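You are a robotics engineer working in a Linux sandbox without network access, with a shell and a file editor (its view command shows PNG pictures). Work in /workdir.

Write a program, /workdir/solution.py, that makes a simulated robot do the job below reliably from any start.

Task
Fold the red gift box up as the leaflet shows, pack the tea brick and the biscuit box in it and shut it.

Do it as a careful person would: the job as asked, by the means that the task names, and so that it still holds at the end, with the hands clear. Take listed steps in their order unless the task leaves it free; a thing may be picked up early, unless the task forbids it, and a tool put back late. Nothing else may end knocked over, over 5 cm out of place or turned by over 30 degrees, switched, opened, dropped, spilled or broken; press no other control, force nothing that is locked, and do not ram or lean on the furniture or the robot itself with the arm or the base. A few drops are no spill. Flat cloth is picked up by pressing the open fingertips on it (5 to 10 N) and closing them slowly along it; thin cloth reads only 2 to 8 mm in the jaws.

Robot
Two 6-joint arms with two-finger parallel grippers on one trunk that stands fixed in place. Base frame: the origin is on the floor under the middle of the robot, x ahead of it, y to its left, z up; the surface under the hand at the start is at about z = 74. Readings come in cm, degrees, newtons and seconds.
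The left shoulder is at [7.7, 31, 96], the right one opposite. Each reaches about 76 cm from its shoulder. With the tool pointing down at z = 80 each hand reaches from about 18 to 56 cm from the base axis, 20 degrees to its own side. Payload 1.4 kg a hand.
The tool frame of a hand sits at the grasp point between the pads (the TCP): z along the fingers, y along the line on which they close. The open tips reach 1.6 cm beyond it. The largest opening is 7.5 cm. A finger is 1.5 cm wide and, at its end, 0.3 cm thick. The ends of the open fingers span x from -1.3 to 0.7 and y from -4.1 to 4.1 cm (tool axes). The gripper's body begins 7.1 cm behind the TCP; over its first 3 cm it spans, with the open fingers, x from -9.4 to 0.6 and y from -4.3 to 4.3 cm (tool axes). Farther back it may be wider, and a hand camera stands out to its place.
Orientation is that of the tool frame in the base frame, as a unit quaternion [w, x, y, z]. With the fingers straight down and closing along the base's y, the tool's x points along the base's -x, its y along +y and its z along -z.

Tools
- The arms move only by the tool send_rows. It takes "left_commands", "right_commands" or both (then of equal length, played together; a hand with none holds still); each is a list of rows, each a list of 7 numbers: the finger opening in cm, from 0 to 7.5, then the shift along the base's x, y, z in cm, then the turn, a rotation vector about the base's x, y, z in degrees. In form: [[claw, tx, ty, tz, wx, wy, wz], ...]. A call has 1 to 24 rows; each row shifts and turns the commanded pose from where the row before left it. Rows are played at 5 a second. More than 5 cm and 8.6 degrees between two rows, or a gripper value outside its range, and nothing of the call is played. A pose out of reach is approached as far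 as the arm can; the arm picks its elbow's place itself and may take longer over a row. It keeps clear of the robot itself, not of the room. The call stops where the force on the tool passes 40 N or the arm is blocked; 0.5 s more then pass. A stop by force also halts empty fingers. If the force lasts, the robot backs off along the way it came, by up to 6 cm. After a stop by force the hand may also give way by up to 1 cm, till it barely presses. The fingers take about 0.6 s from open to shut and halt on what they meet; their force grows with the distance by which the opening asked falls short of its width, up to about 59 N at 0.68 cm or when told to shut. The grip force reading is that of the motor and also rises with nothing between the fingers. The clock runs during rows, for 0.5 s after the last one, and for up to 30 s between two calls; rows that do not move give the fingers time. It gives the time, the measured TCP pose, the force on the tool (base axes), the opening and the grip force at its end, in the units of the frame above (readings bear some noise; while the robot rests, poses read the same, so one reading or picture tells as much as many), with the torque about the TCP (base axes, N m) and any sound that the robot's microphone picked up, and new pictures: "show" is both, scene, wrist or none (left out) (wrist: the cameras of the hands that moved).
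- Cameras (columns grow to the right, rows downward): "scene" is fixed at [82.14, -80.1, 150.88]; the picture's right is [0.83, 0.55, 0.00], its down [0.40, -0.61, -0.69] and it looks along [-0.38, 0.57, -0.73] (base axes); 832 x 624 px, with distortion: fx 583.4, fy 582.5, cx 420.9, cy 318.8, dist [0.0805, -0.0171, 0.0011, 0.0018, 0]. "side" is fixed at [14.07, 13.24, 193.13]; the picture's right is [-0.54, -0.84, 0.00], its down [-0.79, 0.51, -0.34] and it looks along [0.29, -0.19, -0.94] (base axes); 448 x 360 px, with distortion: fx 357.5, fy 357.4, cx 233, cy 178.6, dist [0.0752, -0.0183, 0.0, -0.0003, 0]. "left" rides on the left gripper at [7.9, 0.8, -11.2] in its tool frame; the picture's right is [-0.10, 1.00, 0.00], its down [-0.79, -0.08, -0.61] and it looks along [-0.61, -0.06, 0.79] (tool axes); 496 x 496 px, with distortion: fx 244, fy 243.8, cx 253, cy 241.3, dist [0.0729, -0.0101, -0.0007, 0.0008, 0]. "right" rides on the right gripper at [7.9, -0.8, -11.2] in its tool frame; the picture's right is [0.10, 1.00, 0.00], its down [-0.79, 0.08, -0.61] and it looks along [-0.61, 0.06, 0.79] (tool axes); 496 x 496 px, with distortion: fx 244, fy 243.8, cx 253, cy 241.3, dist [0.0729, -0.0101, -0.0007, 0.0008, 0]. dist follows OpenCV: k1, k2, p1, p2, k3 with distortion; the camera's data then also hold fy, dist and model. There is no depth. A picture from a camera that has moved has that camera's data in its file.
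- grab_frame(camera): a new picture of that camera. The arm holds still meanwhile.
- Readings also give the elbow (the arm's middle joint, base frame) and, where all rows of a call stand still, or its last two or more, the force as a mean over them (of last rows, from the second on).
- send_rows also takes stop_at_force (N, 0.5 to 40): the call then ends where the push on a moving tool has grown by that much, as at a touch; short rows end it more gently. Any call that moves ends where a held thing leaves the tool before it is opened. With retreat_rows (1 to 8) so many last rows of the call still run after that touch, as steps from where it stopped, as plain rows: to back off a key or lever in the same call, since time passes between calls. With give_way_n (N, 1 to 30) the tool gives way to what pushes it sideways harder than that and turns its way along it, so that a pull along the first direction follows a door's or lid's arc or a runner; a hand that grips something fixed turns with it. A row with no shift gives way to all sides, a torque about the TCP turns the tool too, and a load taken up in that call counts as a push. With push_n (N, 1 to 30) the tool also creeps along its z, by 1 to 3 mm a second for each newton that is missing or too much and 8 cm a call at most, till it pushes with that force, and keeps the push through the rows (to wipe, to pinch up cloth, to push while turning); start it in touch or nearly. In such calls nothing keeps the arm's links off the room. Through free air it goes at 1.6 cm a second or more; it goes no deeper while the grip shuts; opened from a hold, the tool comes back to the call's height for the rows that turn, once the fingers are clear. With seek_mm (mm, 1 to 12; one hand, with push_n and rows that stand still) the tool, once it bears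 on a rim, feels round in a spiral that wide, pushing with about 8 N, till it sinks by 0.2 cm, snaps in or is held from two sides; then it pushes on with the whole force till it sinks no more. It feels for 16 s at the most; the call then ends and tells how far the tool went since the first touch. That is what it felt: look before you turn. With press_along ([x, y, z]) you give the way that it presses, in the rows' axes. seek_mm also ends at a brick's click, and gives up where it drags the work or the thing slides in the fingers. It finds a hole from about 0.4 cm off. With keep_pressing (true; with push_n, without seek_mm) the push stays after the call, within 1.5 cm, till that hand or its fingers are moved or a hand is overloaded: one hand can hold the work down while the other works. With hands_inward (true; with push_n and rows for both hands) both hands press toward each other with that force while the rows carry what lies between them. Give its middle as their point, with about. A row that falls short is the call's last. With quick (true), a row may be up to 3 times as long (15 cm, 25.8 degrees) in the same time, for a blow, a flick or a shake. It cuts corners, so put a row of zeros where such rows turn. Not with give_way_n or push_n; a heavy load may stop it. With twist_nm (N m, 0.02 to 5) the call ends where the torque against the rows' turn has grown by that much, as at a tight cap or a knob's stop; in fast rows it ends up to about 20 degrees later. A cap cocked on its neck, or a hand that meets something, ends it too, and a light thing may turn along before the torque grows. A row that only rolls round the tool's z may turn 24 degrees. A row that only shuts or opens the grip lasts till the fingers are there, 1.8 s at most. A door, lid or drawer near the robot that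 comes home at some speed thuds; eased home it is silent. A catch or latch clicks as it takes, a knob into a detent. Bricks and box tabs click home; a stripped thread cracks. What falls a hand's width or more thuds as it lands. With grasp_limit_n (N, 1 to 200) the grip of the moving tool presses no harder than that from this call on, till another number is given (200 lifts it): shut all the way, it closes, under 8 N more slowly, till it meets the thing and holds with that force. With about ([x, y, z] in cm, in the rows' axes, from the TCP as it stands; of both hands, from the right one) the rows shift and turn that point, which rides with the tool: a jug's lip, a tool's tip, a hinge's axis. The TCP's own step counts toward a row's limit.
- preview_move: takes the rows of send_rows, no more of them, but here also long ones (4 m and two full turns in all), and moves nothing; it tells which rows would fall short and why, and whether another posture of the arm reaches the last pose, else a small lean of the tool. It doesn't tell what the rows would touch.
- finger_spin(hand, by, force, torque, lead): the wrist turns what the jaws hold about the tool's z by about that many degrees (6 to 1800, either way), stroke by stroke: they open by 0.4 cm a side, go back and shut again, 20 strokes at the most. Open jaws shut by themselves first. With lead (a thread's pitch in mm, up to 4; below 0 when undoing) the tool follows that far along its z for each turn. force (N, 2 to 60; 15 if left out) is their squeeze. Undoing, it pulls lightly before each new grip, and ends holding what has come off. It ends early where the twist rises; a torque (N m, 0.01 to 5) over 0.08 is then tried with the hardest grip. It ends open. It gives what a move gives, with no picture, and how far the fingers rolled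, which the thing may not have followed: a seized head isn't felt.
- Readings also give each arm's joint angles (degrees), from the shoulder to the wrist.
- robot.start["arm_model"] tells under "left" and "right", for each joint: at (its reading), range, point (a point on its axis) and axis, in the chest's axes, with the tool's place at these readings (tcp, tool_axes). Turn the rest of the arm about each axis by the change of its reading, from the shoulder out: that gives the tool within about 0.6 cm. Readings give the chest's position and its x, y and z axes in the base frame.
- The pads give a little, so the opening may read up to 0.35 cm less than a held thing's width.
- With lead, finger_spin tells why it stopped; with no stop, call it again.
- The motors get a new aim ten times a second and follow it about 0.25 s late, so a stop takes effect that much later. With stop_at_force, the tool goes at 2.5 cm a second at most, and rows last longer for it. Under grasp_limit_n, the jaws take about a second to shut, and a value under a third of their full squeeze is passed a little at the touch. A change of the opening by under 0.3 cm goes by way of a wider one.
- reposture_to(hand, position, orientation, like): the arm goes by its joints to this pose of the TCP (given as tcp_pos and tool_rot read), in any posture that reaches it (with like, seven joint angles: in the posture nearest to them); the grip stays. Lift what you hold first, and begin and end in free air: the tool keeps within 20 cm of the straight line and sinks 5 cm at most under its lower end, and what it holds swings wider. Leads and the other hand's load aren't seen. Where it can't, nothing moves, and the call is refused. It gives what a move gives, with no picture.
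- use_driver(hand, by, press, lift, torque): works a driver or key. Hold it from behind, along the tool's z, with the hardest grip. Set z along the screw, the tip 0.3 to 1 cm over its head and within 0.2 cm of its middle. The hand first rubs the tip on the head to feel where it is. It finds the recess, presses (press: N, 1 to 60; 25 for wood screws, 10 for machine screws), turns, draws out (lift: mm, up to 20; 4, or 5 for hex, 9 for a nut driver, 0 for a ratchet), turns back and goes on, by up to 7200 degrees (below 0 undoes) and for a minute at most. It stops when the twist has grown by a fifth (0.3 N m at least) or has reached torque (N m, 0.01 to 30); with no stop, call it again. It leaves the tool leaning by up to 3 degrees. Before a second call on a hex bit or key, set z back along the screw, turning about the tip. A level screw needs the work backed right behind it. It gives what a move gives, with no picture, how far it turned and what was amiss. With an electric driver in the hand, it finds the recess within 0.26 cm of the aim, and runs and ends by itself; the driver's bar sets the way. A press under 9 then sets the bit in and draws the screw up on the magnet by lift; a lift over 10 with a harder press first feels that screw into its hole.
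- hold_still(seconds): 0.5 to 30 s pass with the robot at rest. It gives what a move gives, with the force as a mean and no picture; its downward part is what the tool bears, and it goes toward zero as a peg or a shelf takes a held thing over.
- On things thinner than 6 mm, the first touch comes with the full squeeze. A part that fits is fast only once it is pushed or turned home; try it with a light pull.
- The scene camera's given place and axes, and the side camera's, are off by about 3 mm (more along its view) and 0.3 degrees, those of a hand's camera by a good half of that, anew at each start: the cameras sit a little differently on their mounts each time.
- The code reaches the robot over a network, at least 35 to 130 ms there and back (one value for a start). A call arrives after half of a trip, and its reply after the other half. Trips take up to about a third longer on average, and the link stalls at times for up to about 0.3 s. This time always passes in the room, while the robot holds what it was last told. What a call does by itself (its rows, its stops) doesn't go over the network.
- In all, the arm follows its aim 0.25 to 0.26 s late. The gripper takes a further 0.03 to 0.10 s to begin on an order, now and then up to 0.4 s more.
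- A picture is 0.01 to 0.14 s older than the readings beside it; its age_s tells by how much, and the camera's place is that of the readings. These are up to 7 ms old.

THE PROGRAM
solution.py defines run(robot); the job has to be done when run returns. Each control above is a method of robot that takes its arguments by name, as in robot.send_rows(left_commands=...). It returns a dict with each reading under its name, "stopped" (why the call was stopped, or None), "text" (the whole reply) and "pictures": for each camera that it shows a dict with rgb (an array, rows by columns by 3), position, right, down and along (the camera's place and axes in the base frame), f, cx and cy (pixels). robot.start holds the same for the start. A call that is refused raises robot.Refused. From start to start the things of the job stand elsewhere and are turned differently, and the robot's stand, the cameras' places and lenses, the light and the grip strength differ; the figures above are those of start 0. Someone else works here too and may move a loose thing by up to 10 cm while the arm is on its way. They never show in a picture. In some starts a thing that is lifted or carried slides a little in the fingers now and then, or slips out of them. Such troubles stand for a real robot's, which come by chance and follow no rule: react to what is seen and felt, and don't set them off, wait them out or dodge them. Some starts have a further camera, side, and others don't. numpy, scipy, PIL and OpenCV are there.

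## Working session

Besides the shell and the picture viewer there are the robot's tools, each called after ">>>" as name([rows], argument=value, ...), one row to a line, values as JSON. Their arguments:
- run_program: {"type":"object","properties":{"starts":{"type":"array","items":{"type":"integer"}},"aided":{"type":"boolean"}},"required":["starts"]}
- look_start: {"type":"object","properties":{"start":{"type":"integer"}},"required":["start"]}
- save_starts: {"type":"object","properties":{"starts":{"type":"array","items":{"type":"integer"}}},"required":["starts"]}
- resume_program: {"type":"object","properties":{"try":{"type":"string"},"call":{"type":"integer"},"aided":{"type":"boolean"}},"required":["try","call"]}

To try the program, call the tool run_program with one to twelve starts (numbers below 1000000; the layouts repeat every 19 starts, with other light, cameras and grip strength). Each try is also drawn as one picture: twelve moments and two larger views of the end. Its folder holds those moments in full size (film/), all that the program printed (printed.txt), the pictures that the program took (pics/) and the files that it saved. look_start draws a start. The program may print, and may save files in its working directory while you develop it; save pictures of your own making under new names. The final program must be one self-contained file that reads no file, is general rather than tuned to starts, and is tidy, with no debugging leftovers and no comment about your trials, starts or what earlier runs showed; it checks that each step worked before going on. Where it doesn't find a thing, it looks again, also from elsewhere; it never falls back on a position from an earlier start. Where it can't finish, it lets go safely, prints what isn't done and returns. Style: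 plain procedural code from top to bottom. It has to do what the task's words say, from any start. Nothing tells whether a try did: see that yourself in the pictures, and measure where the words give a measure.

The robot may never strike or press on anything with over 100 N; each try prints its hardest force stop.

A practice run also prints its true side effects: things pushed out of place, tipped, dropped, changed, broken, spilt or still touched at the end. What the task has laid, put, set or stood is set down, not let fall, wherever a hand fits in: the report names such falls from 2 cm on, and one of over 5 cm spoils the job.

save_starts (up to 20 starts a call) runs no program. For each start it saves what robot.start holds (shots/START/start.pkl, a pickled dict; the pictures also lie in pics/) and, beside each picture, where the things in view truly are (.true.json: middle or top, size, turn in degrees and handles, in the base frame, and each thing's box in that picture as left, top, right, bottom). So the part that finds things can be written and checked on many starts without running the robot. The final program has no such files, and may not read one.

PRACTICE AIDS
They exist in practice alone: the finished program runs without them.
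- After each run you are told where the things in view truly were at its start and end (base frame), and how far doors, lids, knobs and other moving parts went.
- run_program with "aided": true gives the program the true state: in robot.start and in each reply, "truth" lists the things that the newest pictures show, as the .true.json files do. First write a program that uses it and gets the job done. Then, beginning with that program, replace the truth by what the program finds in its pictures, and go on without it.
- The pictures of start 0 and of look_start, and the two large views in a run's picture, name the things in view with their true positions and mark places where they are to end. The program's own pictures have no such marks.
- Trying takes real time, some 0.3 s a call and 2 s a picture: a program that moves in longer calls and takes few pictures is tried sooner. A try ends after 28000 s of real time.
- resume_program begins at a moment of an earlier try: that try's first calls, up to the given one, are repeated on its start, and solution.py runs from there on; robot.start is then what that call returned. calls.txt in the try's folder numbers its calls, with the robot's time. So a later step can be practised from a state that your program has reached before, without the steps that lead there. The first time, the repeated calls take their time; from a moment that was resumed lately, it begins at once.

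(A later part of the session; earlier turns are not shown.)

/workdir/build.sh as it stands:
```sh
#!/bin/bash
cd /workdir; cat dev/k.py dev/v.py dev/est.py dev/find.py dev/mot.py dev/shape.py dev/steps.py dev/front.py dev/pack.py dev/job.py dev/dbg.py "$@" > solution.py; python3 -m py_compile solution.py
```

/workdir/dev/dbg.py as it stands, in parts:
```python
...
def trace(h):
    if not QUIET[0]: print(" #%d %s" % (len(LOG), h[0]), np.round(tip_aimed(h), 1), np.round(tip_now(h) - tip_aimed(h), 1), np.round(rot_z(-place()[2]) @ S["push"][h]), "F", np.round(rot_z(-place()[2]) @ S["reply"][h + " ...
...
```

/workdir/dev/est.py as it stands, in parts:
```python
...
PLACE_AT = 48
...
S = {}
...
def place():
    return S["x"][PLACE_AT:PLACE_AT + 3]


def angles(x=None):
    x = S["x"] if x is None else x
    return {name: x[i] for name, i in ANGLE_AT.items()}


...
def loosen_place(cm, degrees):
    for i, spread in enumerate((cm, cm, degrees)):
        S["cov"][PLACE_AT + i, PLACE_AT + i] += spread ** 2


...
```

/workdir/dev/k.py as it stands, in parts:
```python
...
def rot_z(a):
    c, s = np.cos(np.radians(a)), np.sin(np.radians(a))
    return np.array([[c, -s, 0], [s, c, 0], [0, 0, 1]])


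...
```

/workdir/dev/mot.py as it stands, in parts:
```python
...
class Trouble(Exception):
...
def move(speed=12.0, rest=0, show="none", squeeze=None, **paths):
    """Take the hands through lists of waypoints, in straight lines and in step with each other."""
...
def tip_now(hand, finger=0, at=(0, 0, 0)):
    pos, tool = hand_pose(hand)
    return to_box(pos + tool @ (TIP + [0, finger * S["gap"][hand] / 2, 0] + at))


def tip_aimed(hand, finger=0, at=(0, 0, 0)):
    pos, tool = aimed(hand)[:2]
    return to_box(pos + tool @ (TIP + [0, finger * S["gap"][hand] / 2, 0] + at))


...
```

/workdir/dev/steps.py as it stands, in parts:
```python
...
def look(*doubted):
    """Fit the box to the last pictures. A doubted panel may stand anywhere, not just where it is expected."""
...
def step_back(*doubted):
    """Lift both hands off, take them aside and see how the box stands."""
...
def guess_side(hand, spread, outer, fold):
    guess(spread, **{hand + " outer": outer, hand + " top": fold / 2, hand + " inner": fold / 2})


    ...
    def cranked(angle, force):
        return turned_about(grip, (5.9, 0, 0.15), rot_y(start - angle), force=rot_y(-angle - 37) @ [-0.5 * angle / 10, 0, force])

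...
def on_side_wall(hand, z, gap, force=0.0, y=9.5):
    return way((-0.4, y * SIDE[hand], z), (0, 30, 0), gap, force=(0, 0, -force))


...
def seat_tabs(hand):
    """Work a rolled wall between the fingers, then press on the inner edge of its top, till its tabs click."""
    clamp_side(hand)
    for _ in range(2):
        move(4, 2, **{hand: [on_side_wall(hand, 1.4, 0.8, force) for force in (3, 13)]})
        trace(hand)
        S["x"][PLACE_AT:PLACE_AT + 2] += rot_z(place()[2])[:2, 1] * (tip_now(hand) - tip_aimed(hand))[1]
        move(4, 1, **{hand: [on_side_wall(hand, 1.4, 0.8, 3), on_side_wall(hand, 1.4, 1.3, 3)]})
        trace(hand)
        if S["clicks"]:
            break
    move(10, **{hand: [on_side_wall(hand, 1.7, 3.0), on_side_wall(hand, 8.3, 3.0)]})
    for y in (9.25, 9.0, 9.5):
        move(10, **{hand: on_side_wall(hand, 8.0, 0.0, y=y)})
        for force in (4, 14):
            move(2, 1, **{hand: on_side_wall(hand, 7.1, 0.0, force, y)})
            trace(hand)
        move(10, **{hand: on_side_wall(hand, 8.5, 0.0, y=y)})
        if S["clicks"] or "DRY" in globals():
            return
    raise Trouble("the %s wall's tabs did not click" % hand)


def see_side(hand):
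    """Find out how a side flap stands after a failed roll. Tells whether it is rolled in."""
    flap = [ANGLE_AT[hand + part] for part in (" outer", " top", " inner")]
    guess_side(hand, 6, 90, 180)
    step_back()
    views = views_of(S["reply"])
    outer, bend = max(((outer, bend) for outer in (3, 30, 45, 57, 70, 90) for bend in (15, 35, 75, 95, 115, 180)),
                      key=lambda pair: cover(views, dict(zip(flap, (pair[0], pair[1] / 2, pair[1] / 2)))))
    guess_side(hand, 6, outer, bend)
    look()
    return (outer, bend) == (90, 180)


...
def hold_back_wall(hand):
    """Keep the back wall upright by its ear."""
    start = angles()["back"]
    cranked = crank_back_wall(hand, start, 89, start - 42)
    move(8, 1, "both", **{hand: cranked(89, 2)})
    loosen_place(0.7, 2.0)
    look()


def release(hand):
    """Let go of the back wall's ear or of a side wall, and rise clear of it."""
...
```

```bash
cd /workdir; python3 - <<'E'
def sub(f,a,b):
    t=open(f).read(); assert t.count(a)==1,(f,a,t.count(a)); open(f,'w').write(t.replace(a,b))
sub('dev/steps.py','''    for _ in range(2):
        move(4, 2, **{hand: [on_side_wall(hand, 1.4, 0.8, force) for force in (3, 13)]})
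        trace(hand)
        S["x"][PLACE_AT:PLACE_AT + 2] += rot_z(place()[2])[:2, 1] * (tip_now(hand) - tip_aimed(hand))[1]
        move(4, 1, **{hand: [on_side_wall(hand, 1.4, 0.8, 3), on_side_wall(hand, 1.4, 1.3, 3)]})
''','''    for cycle, (z, drag) in enumerate(((1.4, 3), (1.4, 3), (2.0, 6), (2.0, 6))):
        if cycle > 1:
            move(4, **{hand: on_side_wall(hand, z, 1.3)})
        move(4, 2, **{hand: [on_side_wall(hand, z, 0.8, force) for force in (3, 13)]})
        trace(hand)
        S["x"][PLACE_AT:PLACE_AT + 2] += rot_z(place()[2])[:2, 1] * (tip_now(hand) - tip_aimed(hand))[1]
        move(4, 1, **{hand: [on_side_wall(hand, z, gap, drag) for gap in (0.8, 1.3)]})
''')
sub('dev/steps.py','''    guess_side(hand, 6, 90, 180)
    step_back()
''','''    guess_side(hand, 6, 90, 180)
    step_back("back")
''')
sub('dev/steps.py','''    move(8, 1, "both", **{hand: cranked(89, 2)})
    loosen_place(0.7, 2.0)
    look()
''','''    move(8, 1, "both", **{hand: cranked(89, 2)})
    loosen_place(0.7, 2.0)
    look("back")
    if angles()["back"] < 70:
        raise Trouble("the back wall has not come up")
''')
E
grep -n "squeeze" dev/*.py | grep -v "_06\|_old\|e7\|e[0-9]" | cut -c1-140; for r in 85 90 67 87; do echo "--- $r"; grep -E "^==|: " runs/066_start$r/log.txt | cut -c1-150 | awk '/^==/{printf "%s | ", $0; next}{print "\n>>> " $0}' | sed 's/== //g; s/ t=[0-9]*//g'; echo; done
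```

```text
dev/mot.py:144:def move(speed=12.0, rest=0, show="none", squeeze=None, **paths):
dev/mot.py:161:    return play(tracks, show, **({"grasp_limit_n": squeeze} if squeeze else {}))
dev/steps.py:112:def pry(x, crease, r, lift, knee, angle, squeeze=9.0):
dev/steps.py:118:        return squeeze, min(lift, 0.6 + a * lift / knee) / np.cos(a * RAD) - squeeze * np.tan(a * RAD)
dev/steps.py:122:    move(3, 1, **both(lambda h: [edge_way(h, x, crease, r, 0, (inward, -6)) for inward in (1, 2.5, 4, 5.5, 7, squeeze)]))
dev/steps.py:383:    for squeeze in (0.8, 0.6, 0.4, 0.0, 0.0, 0.0):
dev/steps.py:384:        move(4, 2, **{hand: on_side_wall(hand, 1.4, squeeze, 2 if squeeze > 0.7 else -3)})
--- 85
pry inner #33 | pry back ear #90 | crease_back_ear left #133 | crease_back_ear right #144 | loosen_front left #155 | crease_front_wall left #169 | 
>>> front: stopped in row 2 (right hand): the force on the tool passed its limit at 40 N (the readings are from after the stop); the commanded pose is now
crease_front_wall left #179 | crease_front_ear left #201 | crease_front_ear right #214 | crease_back_wall left #227 | bend_side right #251 | 
>>> right outer: stopped in row 5 (right hand): the force on the tool passed its limit at 40 N (the readings are from after the stop); the commanded pose 
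bend_side right #260 | roll right #274 | roll left #301 | pack tea brick #322 | pack biscuit box #338 | crease_wing left #354 | crease_wing right #372 | crease_tuck right #390 | shut_lid left #406 | 
--- 90
pry inner #33 | pry back ear #81 | crease_back_ear left #117 | crease_back_ear right #128 | loosen_front left #139 | crease_front_wall left #153 | crease_front_ear left #175 | crease_front_ear right #188 | crease_back_wall left #201 | bend_side right #225 | roll right #239 | roll left #271 | pack tea brick #296 | pack biscuit box #312 | crease_wing left #328 | crease_wing right #346 | crease_tuck right #364 | shut_lid left #380 | 
--- 67
pry inner #33 | pry back ear #75 | crease_back_ear left #94 | crease_back_ear right #105 | loosen_front left #116 | crease_front_wall left #130 | crease_front_ear left #152 | crease_front_ear right #165 | crease_back_wall left #178 | 
>>> back: the left hand is held back
crease_back_wall left #200 | bend_side right #216 | roll right #230 | roll left #257 | pack tea brick #279 | pack biscuit box #295 | crease_wing left #313 | crease_wing right #330 | crease_tuck right #348 | shut_lid left #364 | 
--- 87
pry inner #33 | pry inner #64 | pry back ear #85 | crease_back_ear left #96 | crease_back_ear right #107 | loosen_front left #118 | crease_front_wall left #132 | crease_front_ear left #154 | crease_front_ear right #167 | crease_back_wall left #180 | bend_side right #204 | roll right #218 | roll left #248 | pack tea brick #272 | pack biscuit box #288 | crease_wing left #304 | crease_wing right #321 | crease_tuck right #339 | shut_lid left #355 | 
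```

```bash
cd /workdir; cat build.sh; wc -l dev/*.py; ls runs | tail -20
```

```text
#!/bin/bash
cd /workdir; cat dev/k.py dev/v.py dev/est.py dev/find.py dev/mot.py dev/shape.py dev/steps.py dev/front.py dev/pack.py dev/job.py dev/dbg.py "$@" > solution.py; python3 -m py_compile solution.py
    63 dev/L.py
    20 dev/a1.py
    42 dev/a2.py
    11 dev/a3.py
    39 dev/common.py
   102 dev/dbg.py
   144 dev/dry.py
     4 dev/drymock.py
    19 dev/e.py
    18 dev/e1.py
    19 dev/e2.py
    18 dev/e3.py
    33 dev/e4.py
    21 dev/e5.py
    19 dev/e6.py
    43 dev/e7.py
    12 dev/e8.py
    13 dev/e_190.py
    22 dev/e_cal.py
   193 dev/est.py
   126 dev/find.py
   253 dev/front.py
   240 dev/front_065.py
    99 dev/job.py
   101 dev/k.py
    24 dev/kin0.py
    29 dev/m0.py
   214 dev/mot.py
   102 dev/pack.py
    71 dev/pack_065.py
     4 dev/q.py
    33 dev/shape.py
   650 dev/steps.py
   491 dev/steps_060.py
   610 dev/steps_062.py
   615 dev/steps_063.py
   646 dev/steps_065.py
   165 dev/steps_old.py
    31 dev/t1.py
    26 dev/t2.py
    18 dev/t3.py
    12 dev/t4.py
   168 dev/v.py
  5583 total
065_start65
065_start66
065_start67
065_start68
065_start69
065_start75
065_start76
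066_start62
066_start67
066_start77
066_start78
066_start83
066_start84
066_start85
066_start86
066_start87
066_start88
066_start89
066_start90
067_start78
```

```bash
cd /workdir; ./build.sh; cat dev/k.py dev/mot.py
```

```text
import re

import numpy as np
import cv2
from scipy.optimize import least_squares, minimize
from scipy.spatial.transform import Rotation as Rot

HANDS = ("left", "right")
SIDE = {"left": 1.0, "right": -1.0}
TABLE_Z = 74.0

# ---------------------------------------------------------------- arm kinematics
JOINT_LO = np.array([-148.0, -88.0, 17.0, -88.0, 2.0, -118.0])  # the elbow is kept short of straight
JOINT_HI = np.array([173.0, 118.0, 175.0, 88.0, 178.0, 118.0])
UPPER, FORE_X, FORE_Z, WRIST = 26.4, 24.5, 6.0, 7.4
TCP_FROM_WRIST = np.array([4.4, 0.0, 16.63])
DOWN = np.diag([-1.0, 1.0, -1.0])


def rot_x(a):
    c, s = np.cos(np.radians(a)), np.sin(np.radians(a))
    return np.array([[1, 0, 0], [0, c, -s], [0, s, c]])


def rot_y(a):
    c, s = np.cos(np.radians(a)), np.sin(np.radians(a))
    return np.array([[c, 0, s], [0, 1, 0], [-s, 0, c]])


def rot_z(a):
    c, s = np.cos(np.radians(a)), np.sin(np.radians(a))
    return np.array([[c, -s, 0], [s, c, 0], [0, 0, 1]])


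def arm_chain(hand, q):
    """Points on the six joint axes, the axes, and the tool's place and axes."""
    s = SIDE[hand]
    base = np.array([6.0, 30.0 * s, 96.0])
    r1 = rot_z(-s * q[0])
    shoulder = base + r1[:, 0] * 2.0
    r2 = r1 @ rot_y(q[1])
    elbow = shoulder + r2[:, 2] * UPPER
    r3 = r2 @ rot_y(q[2] - 90)
    pitch = elbow + r3 @ [FORE_X, 0, FORE_Z]
    r4 = r3 @ rot_y(q[3] - 90)
    wrist = pitch - r4[:, 2] * WRIST
    r5 = r4 @ rot_x(s * (q[4] - 90))
    tool = r5 @ rot_z(s * q[5]) @ DOWN
    points = np.array([base, shoulder, elbow, pitch, wrist, wrist])
    axes = np.array([[0, 0, -s], r1[:, 1], r1[:, 1], r1[:, 1], s * r4[:, 0], s * r5[:, 2]])
    return points, axes, wrist + tool @ TCP_FROM_WRIST, tool


def forward(hand, q):
    return arm_chain(hand, q)[2:]


def inverse(hand, pos, tool):
    """Elbow-up joint angles for a tool pose; the elbow straightens where it is too far."""
    s = SIDE[hand]
    w = pos - tool @ TCP_FROM_WRIST - [6.0, 30.0 * s, 96.0]
    swing = np.degrees(np.arctan2(w[1], w[0]))
    m = rot_z(-swing) @ tool @ DOWN
    lean = np.degrees(np.arctan2(m[0, 2], m[2, 2]))
    yaw = -np.degrees(np.arcsin(np.clip(m[1, 2], -1, 1)))
    roll = np.degrees(np.arctan2(m[1, 0], m[1, 1]))
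    x = np.hypot(w[0], w[1]) - 2.0 + WRIST * np.sin(np.radians(lean))
    z = w[2] + WRIST * np.cos(np.radians(lean))
    fore, d = np.hypot(FORE_X, FORE_Z), np.hypot(x, z)
    bend = np.degrees(np.arccos(np.clip((d * d - UPPER ** 2 - fore ** 2) / (2 * UPPER * fore), -1, 1)))
    lift = np.degrees(np.arctan2(x, z) - np.arctan2(fore * np.sin(np.radians(bend)), UPPER + fore * np.cos(np.radians(bend))))
    elbow = bend + np.degrees(np.arctan2(FORE_Z, FORE_X))
    return np.array([-s * swing, lift, elbow, lean + 180 - lift - elbow, 90 + s * yaw, s * roll])


def wrist_room(q):
    """Degrees left to the wrist's limit, less a margin that grows as the elbow straightens."""
    return JOINT_HI[3] - q[3] - 0.35 * max(55 - q[2], 0)


def joint_room(q):
    """Degrees left to the nearest joint limit."""
    return min(np.min(q - JOINT_LO), np.min(JOINT_HI - q), wrist_room(q))


def read_joints(reply, hand):
    return np.delete(np.array(reply[hand + "_joint angles"], float), 2)


def read_pose(reply, hand):
    w, x, y, z = reply[hand + "_tool_rot"]
    return np.array(reply[hand + "_tcp_pos"], float), Rot.from_quat([x, y, z, w]).as_matrix()


def tool_axes(yaw, pitch=0.0, roll=0.0):
    """Fingers down, turned by yaw; pitch leans the tips toward the yaw direction, roll to its left."""
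    return rot_z(yaw) @ rot_y(-pitch) @ rot_x(roll) @ DOWN


def turn_between(a, b):
    return Rot.from_matrix(b @ a.T).as_rotvec(degrees=True)

# ---------------------------------------------------------------- moving
STICK = np.array([0.24, 0.8, 0.6, 0.45, 0.5, 0.42])  # degrees by which friction holds each joint back
STIFF = np.array([70.0, 70.0, 80.0, 14.0, 14.0, 8.0])  # N m per radian of each joint's servo
TIP = np.array([0.0, 0.0, 1.75])  # end of the shut fingers in the tool frame
NO_FORCE = np.zeros(3)


class Trouble(Exception):
    pass


def to_base(point):
    """A point of the box frame (z from the table up) in the base frame."""
    return rot_z(place()[2]) @ np.asarray(point, float) + [place()[0], place()[1], TABLE_Z]


def to_box(point):
    return rot_z(place()[2]).T @ (point - [place()[0], place()[1], TABLE_Z])


def way(point, lean, gap=0.0, finger=0, force=NO_FORCE, at=(0, 0, 0)):
    """A waypoint in the box frame: the fingertips (or that of one finger) on a point, pushing with a force."""
    turn = rot_z(place()[2])
    tool = turn @ (lean if np.ndim(lean) == 2 else tool_axes(*lean))
    return to_base(point) - tool @ (TIP + [0, finger * gap / 2, 0] + at), tool, gap, turn @ np.asarray(force, float)


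def aimed(hand):
    return (*true_chain(hand, S["want"][hand], S["x"])[2:], S["gap"][hand], S["push"][hand])


def reachable(hand, pose, room=2.0):
    return joint_room(joints_for(hand, *pose[:2])) >= room


def joints_near(hand, pos, tool):
    """Joint readings for a pose. At a joint's limit the fingertips keep their place and the tool leans otherwise."""
    q = joints_for(hand, pos, tool)
    if joint_room(q) >= 2:
        return q

    def misses(joints):
        got_pos, got_tool = true_chain(hand, joints, S["x"])[2:]
        return np.r_[20 * (got_pos + got_tool @ TIP - pos - tool @ TIP), turn_between(tool, got_tool) / 2,
                     min(wrist_room(joints) - 2, 0)]

    best = least_squares(misses, np.clip(q, JOINT_LO + 2.1, JOINT_HI - 2.1), bounds=(JOINT_LO + 2, JOINT_HI - 2), xtol=1e-4)
    eased(hand, q, np.linalg.norm(best.fun) * 2)
    if np.linalg.norm(best.fun) > 9:
        raise Trouble("a pose lies out of the %s arm's reach" % hand)
    return best.x


def lead_for(hand, q, force):
    """Degrees by which the joints must be led for the fingertips to push with this force."""
    points, axes, pos, tool = arm_chain(hand, q)
    return np.degrees(np.sum(axes * np.cross(pos + tool @ TIP - points, force), 1) / 100 / STIFF)


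def rows_to(poses):
    """Rows for send_rows through lists of (position, axes, opening), and the entry that each row heads for."""
    rows, heads = {hand: [] for hand in poses}, []
    for k in range(len(next(iter(poses.values())))):
        steps = {}
        for hand, track in poses.items():
            old = track[k - 1] if k else S["aim"][hand]
            steps[hand] = np.r_[track[k][0] - old[0], turn_between(old[1], track[k][1])]
        parts = int(max(max(np.linalg.norm(v[:3]) / 4.8, np.linalg.norm(v[3:]) / 8.4) for v in steps.values())) + 1
        if len(heads) + parts > 24:
            break
        heads += [k] * parts
        for hand, v in steps.items():
            rows[hand] += [[float(poses[hand][k][2]), *(float(c) for c in v / parts)]] * parts
    return rows, heads


def check_reach(reply):
    """Note the hands whose rows were cut short; a little is borne, more ends the step."""
    for key in [key for key in reply if "out of reach" in key]:
        S["cut_short"].update(hand for hand in HANDS if hand in key)
        dev(key + reply[key])
        if any(float(cm) > 1 or float(turn) > 4 for cm, turn in re.findall(r"by ([\d.]+) cm and ([\d.]+) deg", reply[key])):
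            raise Trouble(key)


def regain_aim():
    """In free air, put the commanded pose of a hand that was cut short back where it is taken to be."""
    while S["cut_short"]:
        hand = S["cut_short"].pop()
        pos, tool = S["aim"][hand]
        S["reply"] = S["robot"].reposture_to(hand=hand, position=pos.tolist(), like=S["reply"][hand + "_joint angles"],
                                             orientation=np.roll(Rot.from_matrix(tool).as_quat(), 1).tolist())
        note(S["reply"], {})


def start_afresh():
    """After a move that did not run to its end, plan on from where the arms are."""
    for hand in HANDS:
        S["want"][hand], S["drag"][hand], S["push"][hand] = read_joints(S["reply"], hand), np.zeros(6), NO_FORCE


def play(tracks, show="none", **options):
    """Run lists of (joints, opening, force), one to a row, leading each joint by its friction and its load."""
    poses = {hand: [] for hand in tracks}
    for hand, track in tracks.items():
        S["extra"][hand] = NO_FORCE
        for q, gap, force in track:
            S["drag"][hand] = np.clip(S["drag"][hand] + (q - S["want"][hand]) / 0.1, -1, 1)
            led = np.clip(q + STICK * S["drag"][hand] + lead_for(hand, q, force), JOINT_LO + 0.5, JOINT_HI - 0.5)
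            poses[hand].append((*forward(hand, led), gap))
            S["want"][hand], S["gap"][hand], S["push"][hand] = q, gap, force
    while True:
        rows, heads = rows_to(poses)
        left = len(next(iter(poses.values()))) - heads[-1] - 1
        try:
            reply = S["reply"] = S["robot"].send_rows(show="none" if left else show, **options,
                                                      **{hand + "_commands": rows[hand] for hand in rows})
        except S["robot"].Refused as refusal:
            start_afresh()
            raise Trouble(str(refusal))
        why, done = reply["stopped"], heads[-1] + 1
        S["clicks"] += reply.get("heard", "").count("click")
        if not why:
            S["aim"].update({hand: track[done - 1][:2] for hand, track in poses.items()})
        elif "left the tool" in why and not S["load"]:
            row = re.search(r"row (\d+)", why)
            done = heads[min(int(row.group(1)), len(heads)) - 1] if row else 0
            for hand in HANDS:
                poses.setdefault(hand, [(*S["aim"][hand], S["gap"][hand])] * (heads[-1] + 1 + left))
                S["aim"][hand] = read_pose(reply, hand)
        else:
            S["aim"] = {hand: read_pose(reply, hand) for hand in HANDS}
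            start_afresh()
            note(reply, tracks)
            raise Trouble(why)
        note(reply, tracks)
        check_reach(reply)
        poses = {hand: track[done:] for hand, track in poses.items()}
        if not left and not why:
            return reply


def move(speed=12.0, rest=0, show="none", squeeze=None, **paths):
    """Take the hands through lists of waypoints, in straight lines and in step with each other."""
    paths = {hand: [aimed(hand)] + (path if isinstance(path, list) else [path]) for hand, path in paths.items()}
    tracks = {hand: [] for hand in paths}
    for k in range(1, max(len(path) for path in paths.values())):
        legs = {hand: (path[min(k - 1, len(path) - 1)], path[min(k, len(path) - 1)]) for hand, path in paths.items()}
        count = max(max(np.linalg.norm(b[0] - a[0]) * 5 / speed, np.linalg.norm(turn_between(a[1], b[1])) / min(6.0, speed),
                        abs(b[2] - a[2]) / 2.0, np.linalg.norm(b[3] - a[3]) / 6.0) for a, b in legs.values())
        count = max(1, int(np.ceil(count - 1e-6)))
        for hand, (a, b) in legs.items():
            turn = turn_between(a[1], b[1])
            for f in np.arange(1, count + 1) / count:
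                tool = turned(turn * f) @ a[1]
                tip = (a[0] + a[1] @ TIP) * (1 - f) + (b[0] + b[1] @ TIP) * f
                tracks[hand].append((joints_near(hand, tip - tool @ TIP, tool), a[2] + (b[2] - a[2]) * f, a[3] + (b[3] - a[3]) * f))
    for hand, track in tracks.items():
        track += [track[-1] if track else (S["want"][hand], S["gap"][hand], S["push"][hand])] * rest
    return play(tracks, show, **({"grasp_limit_n": squeeze} if squeeze else {}))


def swing(rest=0, show="none", **targets):
    """Take the hands to waypoints through free air, turning the joints evenly."""
    goal = {hand: joints_near(hand, *target[:2]) for hand, target in targets.items()}
    count = 1
    while True:
        tracks = {hand: [S["want"][hand] + (q - S["want"][hand]) * i / count for i in range(count + 1)]
                  for hand, q in goal.items()}
        poses = [[forward(hand, q) for q in track] for hand, track in tracks.items()]
        if all(np.linalg.norm(b[0] - a[0]) < 3.2 and np.linalg.norm(turn_between(a[1], b[1])) < 6.0
               for row in poses for a, b in zip(row, row[1:])):
            break
        count += 1
    return play({hand: [(q, targets[hand][2], NO_FORCE) for q in track[1:] + [track[-1]] * rest]
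                 for hand, track in tracks.items()}, show)


def tip_now(hand, finger=0, at=(0, 0, 0)):
    pos, tool = hand_pose(hand)
    return to_box(pos + tool @ (TIP + [0, finger * S["gap"][hand] / 2, 0] + at))


def tip_aimed(hand, finger=0, at=(0, 0, 0)):
    pos, tool = aimed(hand)[:2]
    return to_box(pos + tool @ (TIP + [0, finger * S["gap"][hand] / 2, 0] + at))


def give_of(hand):
    """The cm by which the fingertips yield to a newton, as a matrix in the box frame."""
    points, axes, pos, tool = arm_chain(hand, S["want"][hand])
    levers = np.cross(axes, pos + tool @ TIP - points) @ rot_z(place()[2])
    return levers.T @ (levers / STIFF[:, None]) / 100


def missing_force(hand):
    """The further push (box frame) that would bring the fingertips to where they are aimed."""
    return np.linalg.solve(give_of(hand), tip_aimed(hand) - tip_now(hand))


def nudge(hand, waypoint, speed=8.0, gain=0.7, most=12.0):
    """Go to a waypoint against an unknown load, with the push that was missing at the ones before."""
    extra = S["extra"][hand]
    move(speed, **{hand: (*waypoint[:3], waypoint[3] + extra)})
    trace(hand)
    S["extra"][hand] = extra + gain * rot_z(place()[2]) @ missing_force(hand)
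    if np.linalg.norm(S["extra"][hand]) > most:
        raise Trouble("the %s hand is held back" % hand)


def wait(seconds):
    S["reply"] = S["robot"].hold_still(seconds=seconds)
    note(S["reply"], {})
```

```bash
cd /workdir; sed -n 1,330p dev/steps.py
```

```text
# ---------------------------------------------------------------- steps
WORK_PLACE = np.array([38.3, 11.0, 0.0])  # where both arms reach all round the box
PAD = (0.6, 0, 0)  # the corner of a fingertip that a forward lean sets on the table


def both(make):
    return {hand: make(hand) for hand in HANDS}


def other(hand):
    return HANDS[hand == "left"]


def set_place(value):
    S["x"][PLACE_AT:PLACE_AT + 3] = value


def guess(spread, **folds):
    for name, value in folds.items():
        expect(ANGLE_AT[name.replace("_", " ")], value, spread)


def stops(start, end, step):
    return np.linspace(start, end, int(abs(end - start) / step) + 2)[1:]


def turned_about(waypoint, point, turn, gap=None, force=NO_FORCE):
    """A waypoint carried round a point of the box frame."""
    frame = rot_z(place()[2])
    r, c = frame @ turn @ frame.T, to_base(point)
    return c + r @ (waypoint[0] - c), r @ waypoint[1], waypoint[2] if gap is None else gap, frame @ np.asarray(force, float)


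def raised(hand, by, gap=None):
    pos, tool, old_gap, _ = aimed(hand)
    return pos + [0, 0, by], tool, old_gap if gap is None else gap, NO_FORCE


def raised_to(hand, height):
    return raised(hand, max(0.0, height - tip_aimed(hand)[2]))


def raised_from(waypoint, by):
    return (waypoint[0] + [0, 0, by], *waypoint[1:])


def search_place(views):
    """Shift and turn the box till it covers the most red."""
    figures = range(PLACE_AT, PLACE_AT + 3)
    simplex = place() + np.vstack([np.zeros(3), np.diag([4.0, 4.0, 12.0])])
    set_place(minimize(lambda p: -cover(views, dict(zip(figures, p))), place(), method="Nelder-Mead",
                       options={"initial_simplex": simplex, "xatol": 0.3, "fatol": 5}).x)
    loosen_place(1.0, 3.0)


def look(*doubted):
    """Fit the box to the last pictures. A doubted panel may stand anywhere, not just where it is expected."""
    views = views_of(S["reply"])
    for name in doubted:
        index, expected = ANGLE_AT[name], angles()[name]
        covers = {angle: cover(views, {index: angle}) for angle in np.arange(expected, -10, -12)}
        best = max(covers, key=covers.get, default=expected)
        dev("doubt " + name, expected, *(c - covers[expected] for c in covers.values()))
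        if best != expected and covers[best] > covers[expected] + 20:
            expect(index, best, 7)
    before = S["x"].copy(), S["cov"].copy()
    share = fit_views(views)
    seen(share)
    if share < 0.4:
        nearby = S["x"], S["cov"]
        S["x"], S["cov"] = before
        search_place(views)
        farther = fit_views(views)
        seen(farther)
        if farther < share + 0.15:
            S["x"], S["cov"] = nearby
        if max(share, farther) < 0.15:
            raise Trouble("the box is not to be made out")


def edge_way(hand, x, crease, r, angle, force=(0, 0), out=0.0, z0=0.0, drag=NO_FORCE):
    """One fingertip at the end of a flap that stands at this angle; the force is inward and upward."""
    s = SIDE[hand]
    point = (x, s * (crease + r * np.cos(angle * RAD) + out), z0 + r * np.sin(angle * RAD))
    stretch = np.clip(np.linalg.norm(to_base(point)[:2] - (6, 30 * s)) - 48, 0, 15)
    follow = min(0.8 * angle, 3.05 * crease - 18)  # as far as the wrists stay apart
    tool = rot_x(s * follow) @ tool_axes(7 * s, 7 + 0.22 * angle + 2 * stretch, -9 * s)
    return way(point, tool, 3.4, int(s), np.array([0, -s * force[0], force[1]]) + drag, PAD)


def edge_tip(hand):
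    return tip_now(hand, int(SIDE[hand]), PAD)


def over_ends(x, reach):
    return both(lambda h: edge_way(h, x, reach, 0, 0, out=1.2, z0=5))


def land_at_ends(x, reach):
    """Set a fingertip of each hand on the table at opposite ends of the blank."""
    move(8, **both(lambda h: edge_way(h, x, reach, 0, 0, out=1.2, z0=1.0)))
    move(1.5, **both(lambda h: edge_way(h, x, reach, 0, 0, (0, -3), 1.2)))


def leave_ends(x, reach):
    move(8, **both(lambda h: edge_way(h, x, reach, 0, 0, out=2.5, z0=max(edge_tip(h)[2], 0.3))))
    move(12, 1, "both", **both(lambda h: raised(h, 8)))
    loosen_place(0.7, 2.5)


def pry(x, crease, r, lift, knee, angle, squeeze=9.0):
    """Squeeze the blank end to end and bend both flaps up by the friction on their ends."""
    def edge(hand, a, force):
        return edge_way(hand, x, crease, r, a, force, 0.0, z0[hand])

    def load(a):
        return squeeze, min(lift, 0.6 + a * lift / knee) / np.cos(a * RAD) - squeeze * np.tan(a * RAD)

    swing(**over_ends(x, crease + r))
    land_at_ends(x, crease + r)
    move(3, 1, **both(lambda h: [edge_way(h, x, crease, r, 0, (inward, -6)) for inward in (1, 2.5, 4, 5.5, 7, squeeze)]))
    z0 = both(lambda h: edge_tip(h)[2])
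    asked, got = both(lambda h: 0.0), both(lambda h: 0.0)
    for _ in range(11):
        for h in HANDS:
            asked[h] += np.clip(0.9 * (angle + 3 - got[h]), 0, 8)
        move(3, 1, **both(lambda h: edge(h, asked[h], load(got[h]))))
        got = both(lambda h: np.degrees(np.arcsin(np.clip((edge_tip(h)[2] - z0[h]) / r, 0, 1))))
        dev("pry", *got.values())
        slipped = edge_tip("left")[1] - edge_tip("right")[1] < sum(crease + r * np.cos(got[h] * RAD) for h in HANDS) - 3
        if slipped or min(got.values()) > angle - 2:
            break
    move(3, **both(lambda h: [edge(h, got[h] - 15, load(got[h] - 15)), edge(h, got[h] - 15, (0, 0))]))
    leave_ends(x, crease + r)


def press(hand, point, lean, force):
    """Hold the box down with shut fingertips."""
    swing(**{hand: way((*point, 8), lean)})
    move(8, **{hand: way((*point, 1.3), lean)})
    move(1.5, **{hand: way((*point, 0.5), lean, force=(0, 0, -3))})
    move(8, **{hand: way((*point, 0.5), lean, force=(0, 0, -force))})


def aside(hand, gap=0.0):
    return way((-3, 21 * SIDE[hand], 17), (-45 * SIDE[hand], 25, 0), gap)


def step_back(*doubted):
    """Lift both hands off, take them aside and see how the box stands."""
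    move(14, **both(lambda h: [raised(h, 0), raised_to(h, 9.5)]))
    swing(1, "none" if S["cut_short"] else "both", **both(lambda h: aside(h, S["gap"][h])))
    if S["cut_short"]:
        regain_aim()
        swing(1, "both", **both(lambda h: aside(h, S["gap"][h])))
    loosen_place(0.5, 1.5)
    look(*doubted)


def let_go():
    """Stop pushing and open fingers that may hold card."""
    S["load"] = None
    move(10, 2, **both(lambda h: [raised(h, 0), raised(h, 0, max(S["gap"][h], 3.0))]))


def pinched(hand, what, least=0.09):
    dev("pinch " + what, S["reply"][hand + "_finger_gap"] * 100)
    if S["reply"][hand + "_finger_gap"] < least and "DRY" not in globals():
        raise Trouble("the fingers missed the " + what)


def fold(step, hand, name, least):
    """Work a panel till it stays at this angle at least."""
    for S["tries"] in range(3):
        mark(step.__name__ + " " + hand)
        before = angles()[name]
        try:
            step(hand)
        except Trouble as trouble:
            print("%s: %s" % (name, trouble))
            guess(8, **{name: max(before, min(angles()[name] / 2, least - 5))})
            let_go()
        step_back(name)
        if angles()[name] >= least:
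            return
    raise Trouble("the %s does not stay folded" % name)


def crease_back_ear(hand):
    """Fold a back ear flat onto the lying wall, so that it springs back to upright."""
    s, name = SIDE[hand], hand + " back ear"

    def behind(angle, force=0.0):
        along, normal = rot_x(s * angle) @ [0, s, 0], rot_x(s * angle) @ [0, 0, 1]
        lean = (10 * s, 0, -s * np.interp(angle, (90, 170), (35, 15)))
        return way([9, 9.5 * s, 0.15] + 4.2 * along - 0.45 * normal, lean, force=force * normal)

    press(other(hand), (9, -3 * s), (-30 * s, 3, 17 * s), 18)
    swing(**{hand: way((9, 18 * s, 5), (10 * s, 0, -35 * s))})
    move(8, **{hand: [way((9, y * s, 0.6), (10 * s, 0, -35 * s)) for y in (16.5, 14.2)]})
    guess(4, **{name: 172})
    move(10, **{hand: [behind(a, 2) for a in stops(15, 174, 15)]})
    wait(0.5)
    guess(6, **{name: 92})
    move(12, **{hand: [behind(a) for a in stops(174, 75, 20)]})


def grip_ear(hand, tilt, pitch, up=2.6):
    """Take a standing back ear between the pads; the wall stands at this tilt."""
    s, e = SIDE[hand], angles()[hand + " back ear"]

    def on_ear(back, gap):
        point = [5.9, 0, 0.15] + rot_y(-tilt) @ [up, s * (9.5 + 3.5 * np.cos(e * RAD)), 2.8]
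        return way(point, (0, pitch, 0), gap, at=(0, 0, back))

    if np.linalg.norm(on_ear(0, 4)[0] - aimed(hand)[0]) > 7:
        swing(**{hand: on_ear(6, 4)})
    move(10, **{hand: on_ear(0, 4)})
    move(10, 3, **{hand: on_ear(0, 0)})
    pinched(hand, "back ear")
    return aimed(hand)


def loosen_front(hand):
    """Keep the front wall on the table and tip the floor up by a back ear, which starts the front crease."""
    s, holder = SIDE[hand], other(hand)
    lean = (80 * s, 38, 6 * s)
    press(holder, (-8.3, -1 * s), lean, 15)
    grip = grip_ear(hand, 0, -8)

    def tipped(angle, force=0.0):
        return turned_about(grip, (-5.9, 0, 0.15), rot_y(-angle), force=rot_y(-angle - 15) @ [0, 0, force])

    move(8, 3, **{hand: [tipped(a, 2.5) for a in stops(0, 58, 10)]})
    dev("tipped")
    move(10, **{hand: [tipped(a, 0.5) for a in stops(58, 22, 10)]})
    guess(6, front=26)
    move(8, **{holder: [raised(holder, 0), way((-9, -3 * s, 7), lean)]})
    move(8, **{hand: [tipped(a) for a in stops(22, 0, 10)]})
    move(10, 2, **{hand: raised(hand, 0, 4)})


def crease_front_wall(hand, depth=152):
    """Fold the front wall down over the floor with the nearer of the open fingers."""
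    s, start = SIDE[hand], angles()["front"]
    low = max(11, start - 18)

    def behind(angle, force=0.0, inward=0.0, out=0.0):
        along, normal = rot_y(angle) @ [-1, 0, 0], rot_y(angle) @ [0, 0, 1]
        point = [-5.9, 4.5 * s, 0.15] + (np.interp(angle, (30, 90), (5.45, 5.0)) + out) * along - 0.4 * normal
        lean = (-90 * s, 30, s * np.interp(angle, (50, 110), (25, 10)))
        return way(point, lean, 7.5, -int(s), force * normal - inward * along)

    press(other(hand), (2.6, -4.5 * s), (20 * s, 14, 25 * s), 22)
    swing(**{hand: raised_from(behind(low, out=1.6), 7)})
    move(8, **{hand: behind(low, out=1.6)})
    for angle in (low, low + 9, *stops(low + 9, depth, 16), depth):
        guess(5, front=max(angle, start))
        force = np.interp(angle, (low, low + 20, 130, 150), (1, 4, 4, 9))
        nudge(hand, behind(angle, force, np.interp(angle, (50, 80), (3, 0))), most=20)
    wait(12)
    guess(6, front=0.57 * depth)
    move(10, **{hand: [behind(a, np.interp(a, (90, depth), (0, 3))) for a in stops(depth, 75, 20)]})
    guess(5, left_front_ear=-13, right_front_ear=-13)


def crease_front_ear(hand, depth=152):
    """Pinch a front ear from above and twist it round toward its standing wall."""
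    s, name = SIDE[hand], hand + " front ear"

    def held(angle, gap, z=3.3, lead=0.0):
        point = [-5.9, 9.5 * s, z] + rot_z(-s * angle) @ [0, 4.0 * s, 0]
        return way(point, (s * (90 - angle - lead), 0, 0), gap)

    press(other(hand), (0, -13 * s), (10 * s, 5, 15 * s), 15)
    start = (-12, -32, 15)[S["tries"]]
    swing(**{hand: held(start, 6.5, 10, 20 - start)})
    move(10, **{hand: held(start, 6.5, 3.3, 20 - start)})
    move(8, 2, **{hand: held(20, 0)})
    pinched(hand, name)
    guess(4, **{name: depth})
    move(8, **{hand: [held(a, 0) for a in stops(20, depth, 12)]})
    pinched(hand, name)
    wait(15)
    guess(6, **{name: 0.58 * depth})
    move(10, **{hand: [held(a, 0) for a in stops(depth, 0.58 * depth, 12)]})
    move(10, 1, **{hand: raised(hand, 0, 3)})
    guess(3, front=angles()["front"])


def guess_side(hand, spread, outer, fold):
    guess(spread, **{hand + " outer": outer, hand + " top": fold / 2, hand + " inner": fold / 2})


def on_flap(hand, outer, fold, roll, gap=0.0, force=0.0, r=4.6):
    """The inner fingertip behind the inner wall of a side flap that is bent by these angles."""
    s = SIDE[hand]
    point = np.array([-0.4 - max(roll, 0) * (0.03 + 0.004 * gap), 9.83 * s, 0.15])
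    for length, angle in ((6.49, outer), (0.69, outer + fold / 2), (r, outer + fold)):
        point += rot_x(s * angle) @ [0, s * length, 0]
    normal = rot_x(s * (outer + fold)) @ [0, 0, 1]
    return way(point - 0.4 * normal, (0, 30, -s * roll), gap, -int(s), force * normal)


def raise_side(hand, gap):
    """Get under a side flap, stand it up and start its fold. A push low on the inner wall breaks the lower crease first."""
    s = SIDE[hand]
    swing(**{hand: way((-1.4, 26 * s, 5), (0, 30, -35 * s))})
    move(8, **{hand: [way((-1.4, y * s, 0.8), (0, 30, -35 * s)) for y in (25, 22.6)]})
    guess_side(hand, 5, 90, 20)
    move(10, **{hand: [on_flap(hand, a, 20, 35, force=1.0, r=np.interp(a, (50, 90), (4.6, 2.3))) for a in stops(4, 90, 15)]})
    move(8, 1, **{hand: on_flap(hand, 90, 22, 30, gap, 1.5, 2.3)})
    move(4, 1, **{hand: [on_flap(hand, 90, fold, 30, gap, force, 2.3) for fold, force in ((30, 4), (42, 6.5), (55, 6.5))]})
    trace(hand)


def bend_side(hand):
    """Bend a side flap so far that it stays half rolled, and will pass inside the lid's wing."""
    press(other(hand), (-0.5, -4 * SIDE[hand]), (0, 12, 12 * SIDE[hand]), 24)
    raise_side(hand, 0.0)
    guess_side(hand, 5, 90, 65)
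    move(8, **{hand: on_flap(hand, 90, 66, 28, force=3.5, r=3.5)})
    trace(hand)
    wait(3)
    guess_side(hand, 8, 50, 38)
    move(10, **{hand: [on_flap(hand, 80, 55, 28), on_flap(hand, 60, 40, 30), on_flap(hand, 42, 30, 30)]})


def crank_back_wall(hand, start, end, pitch):
```

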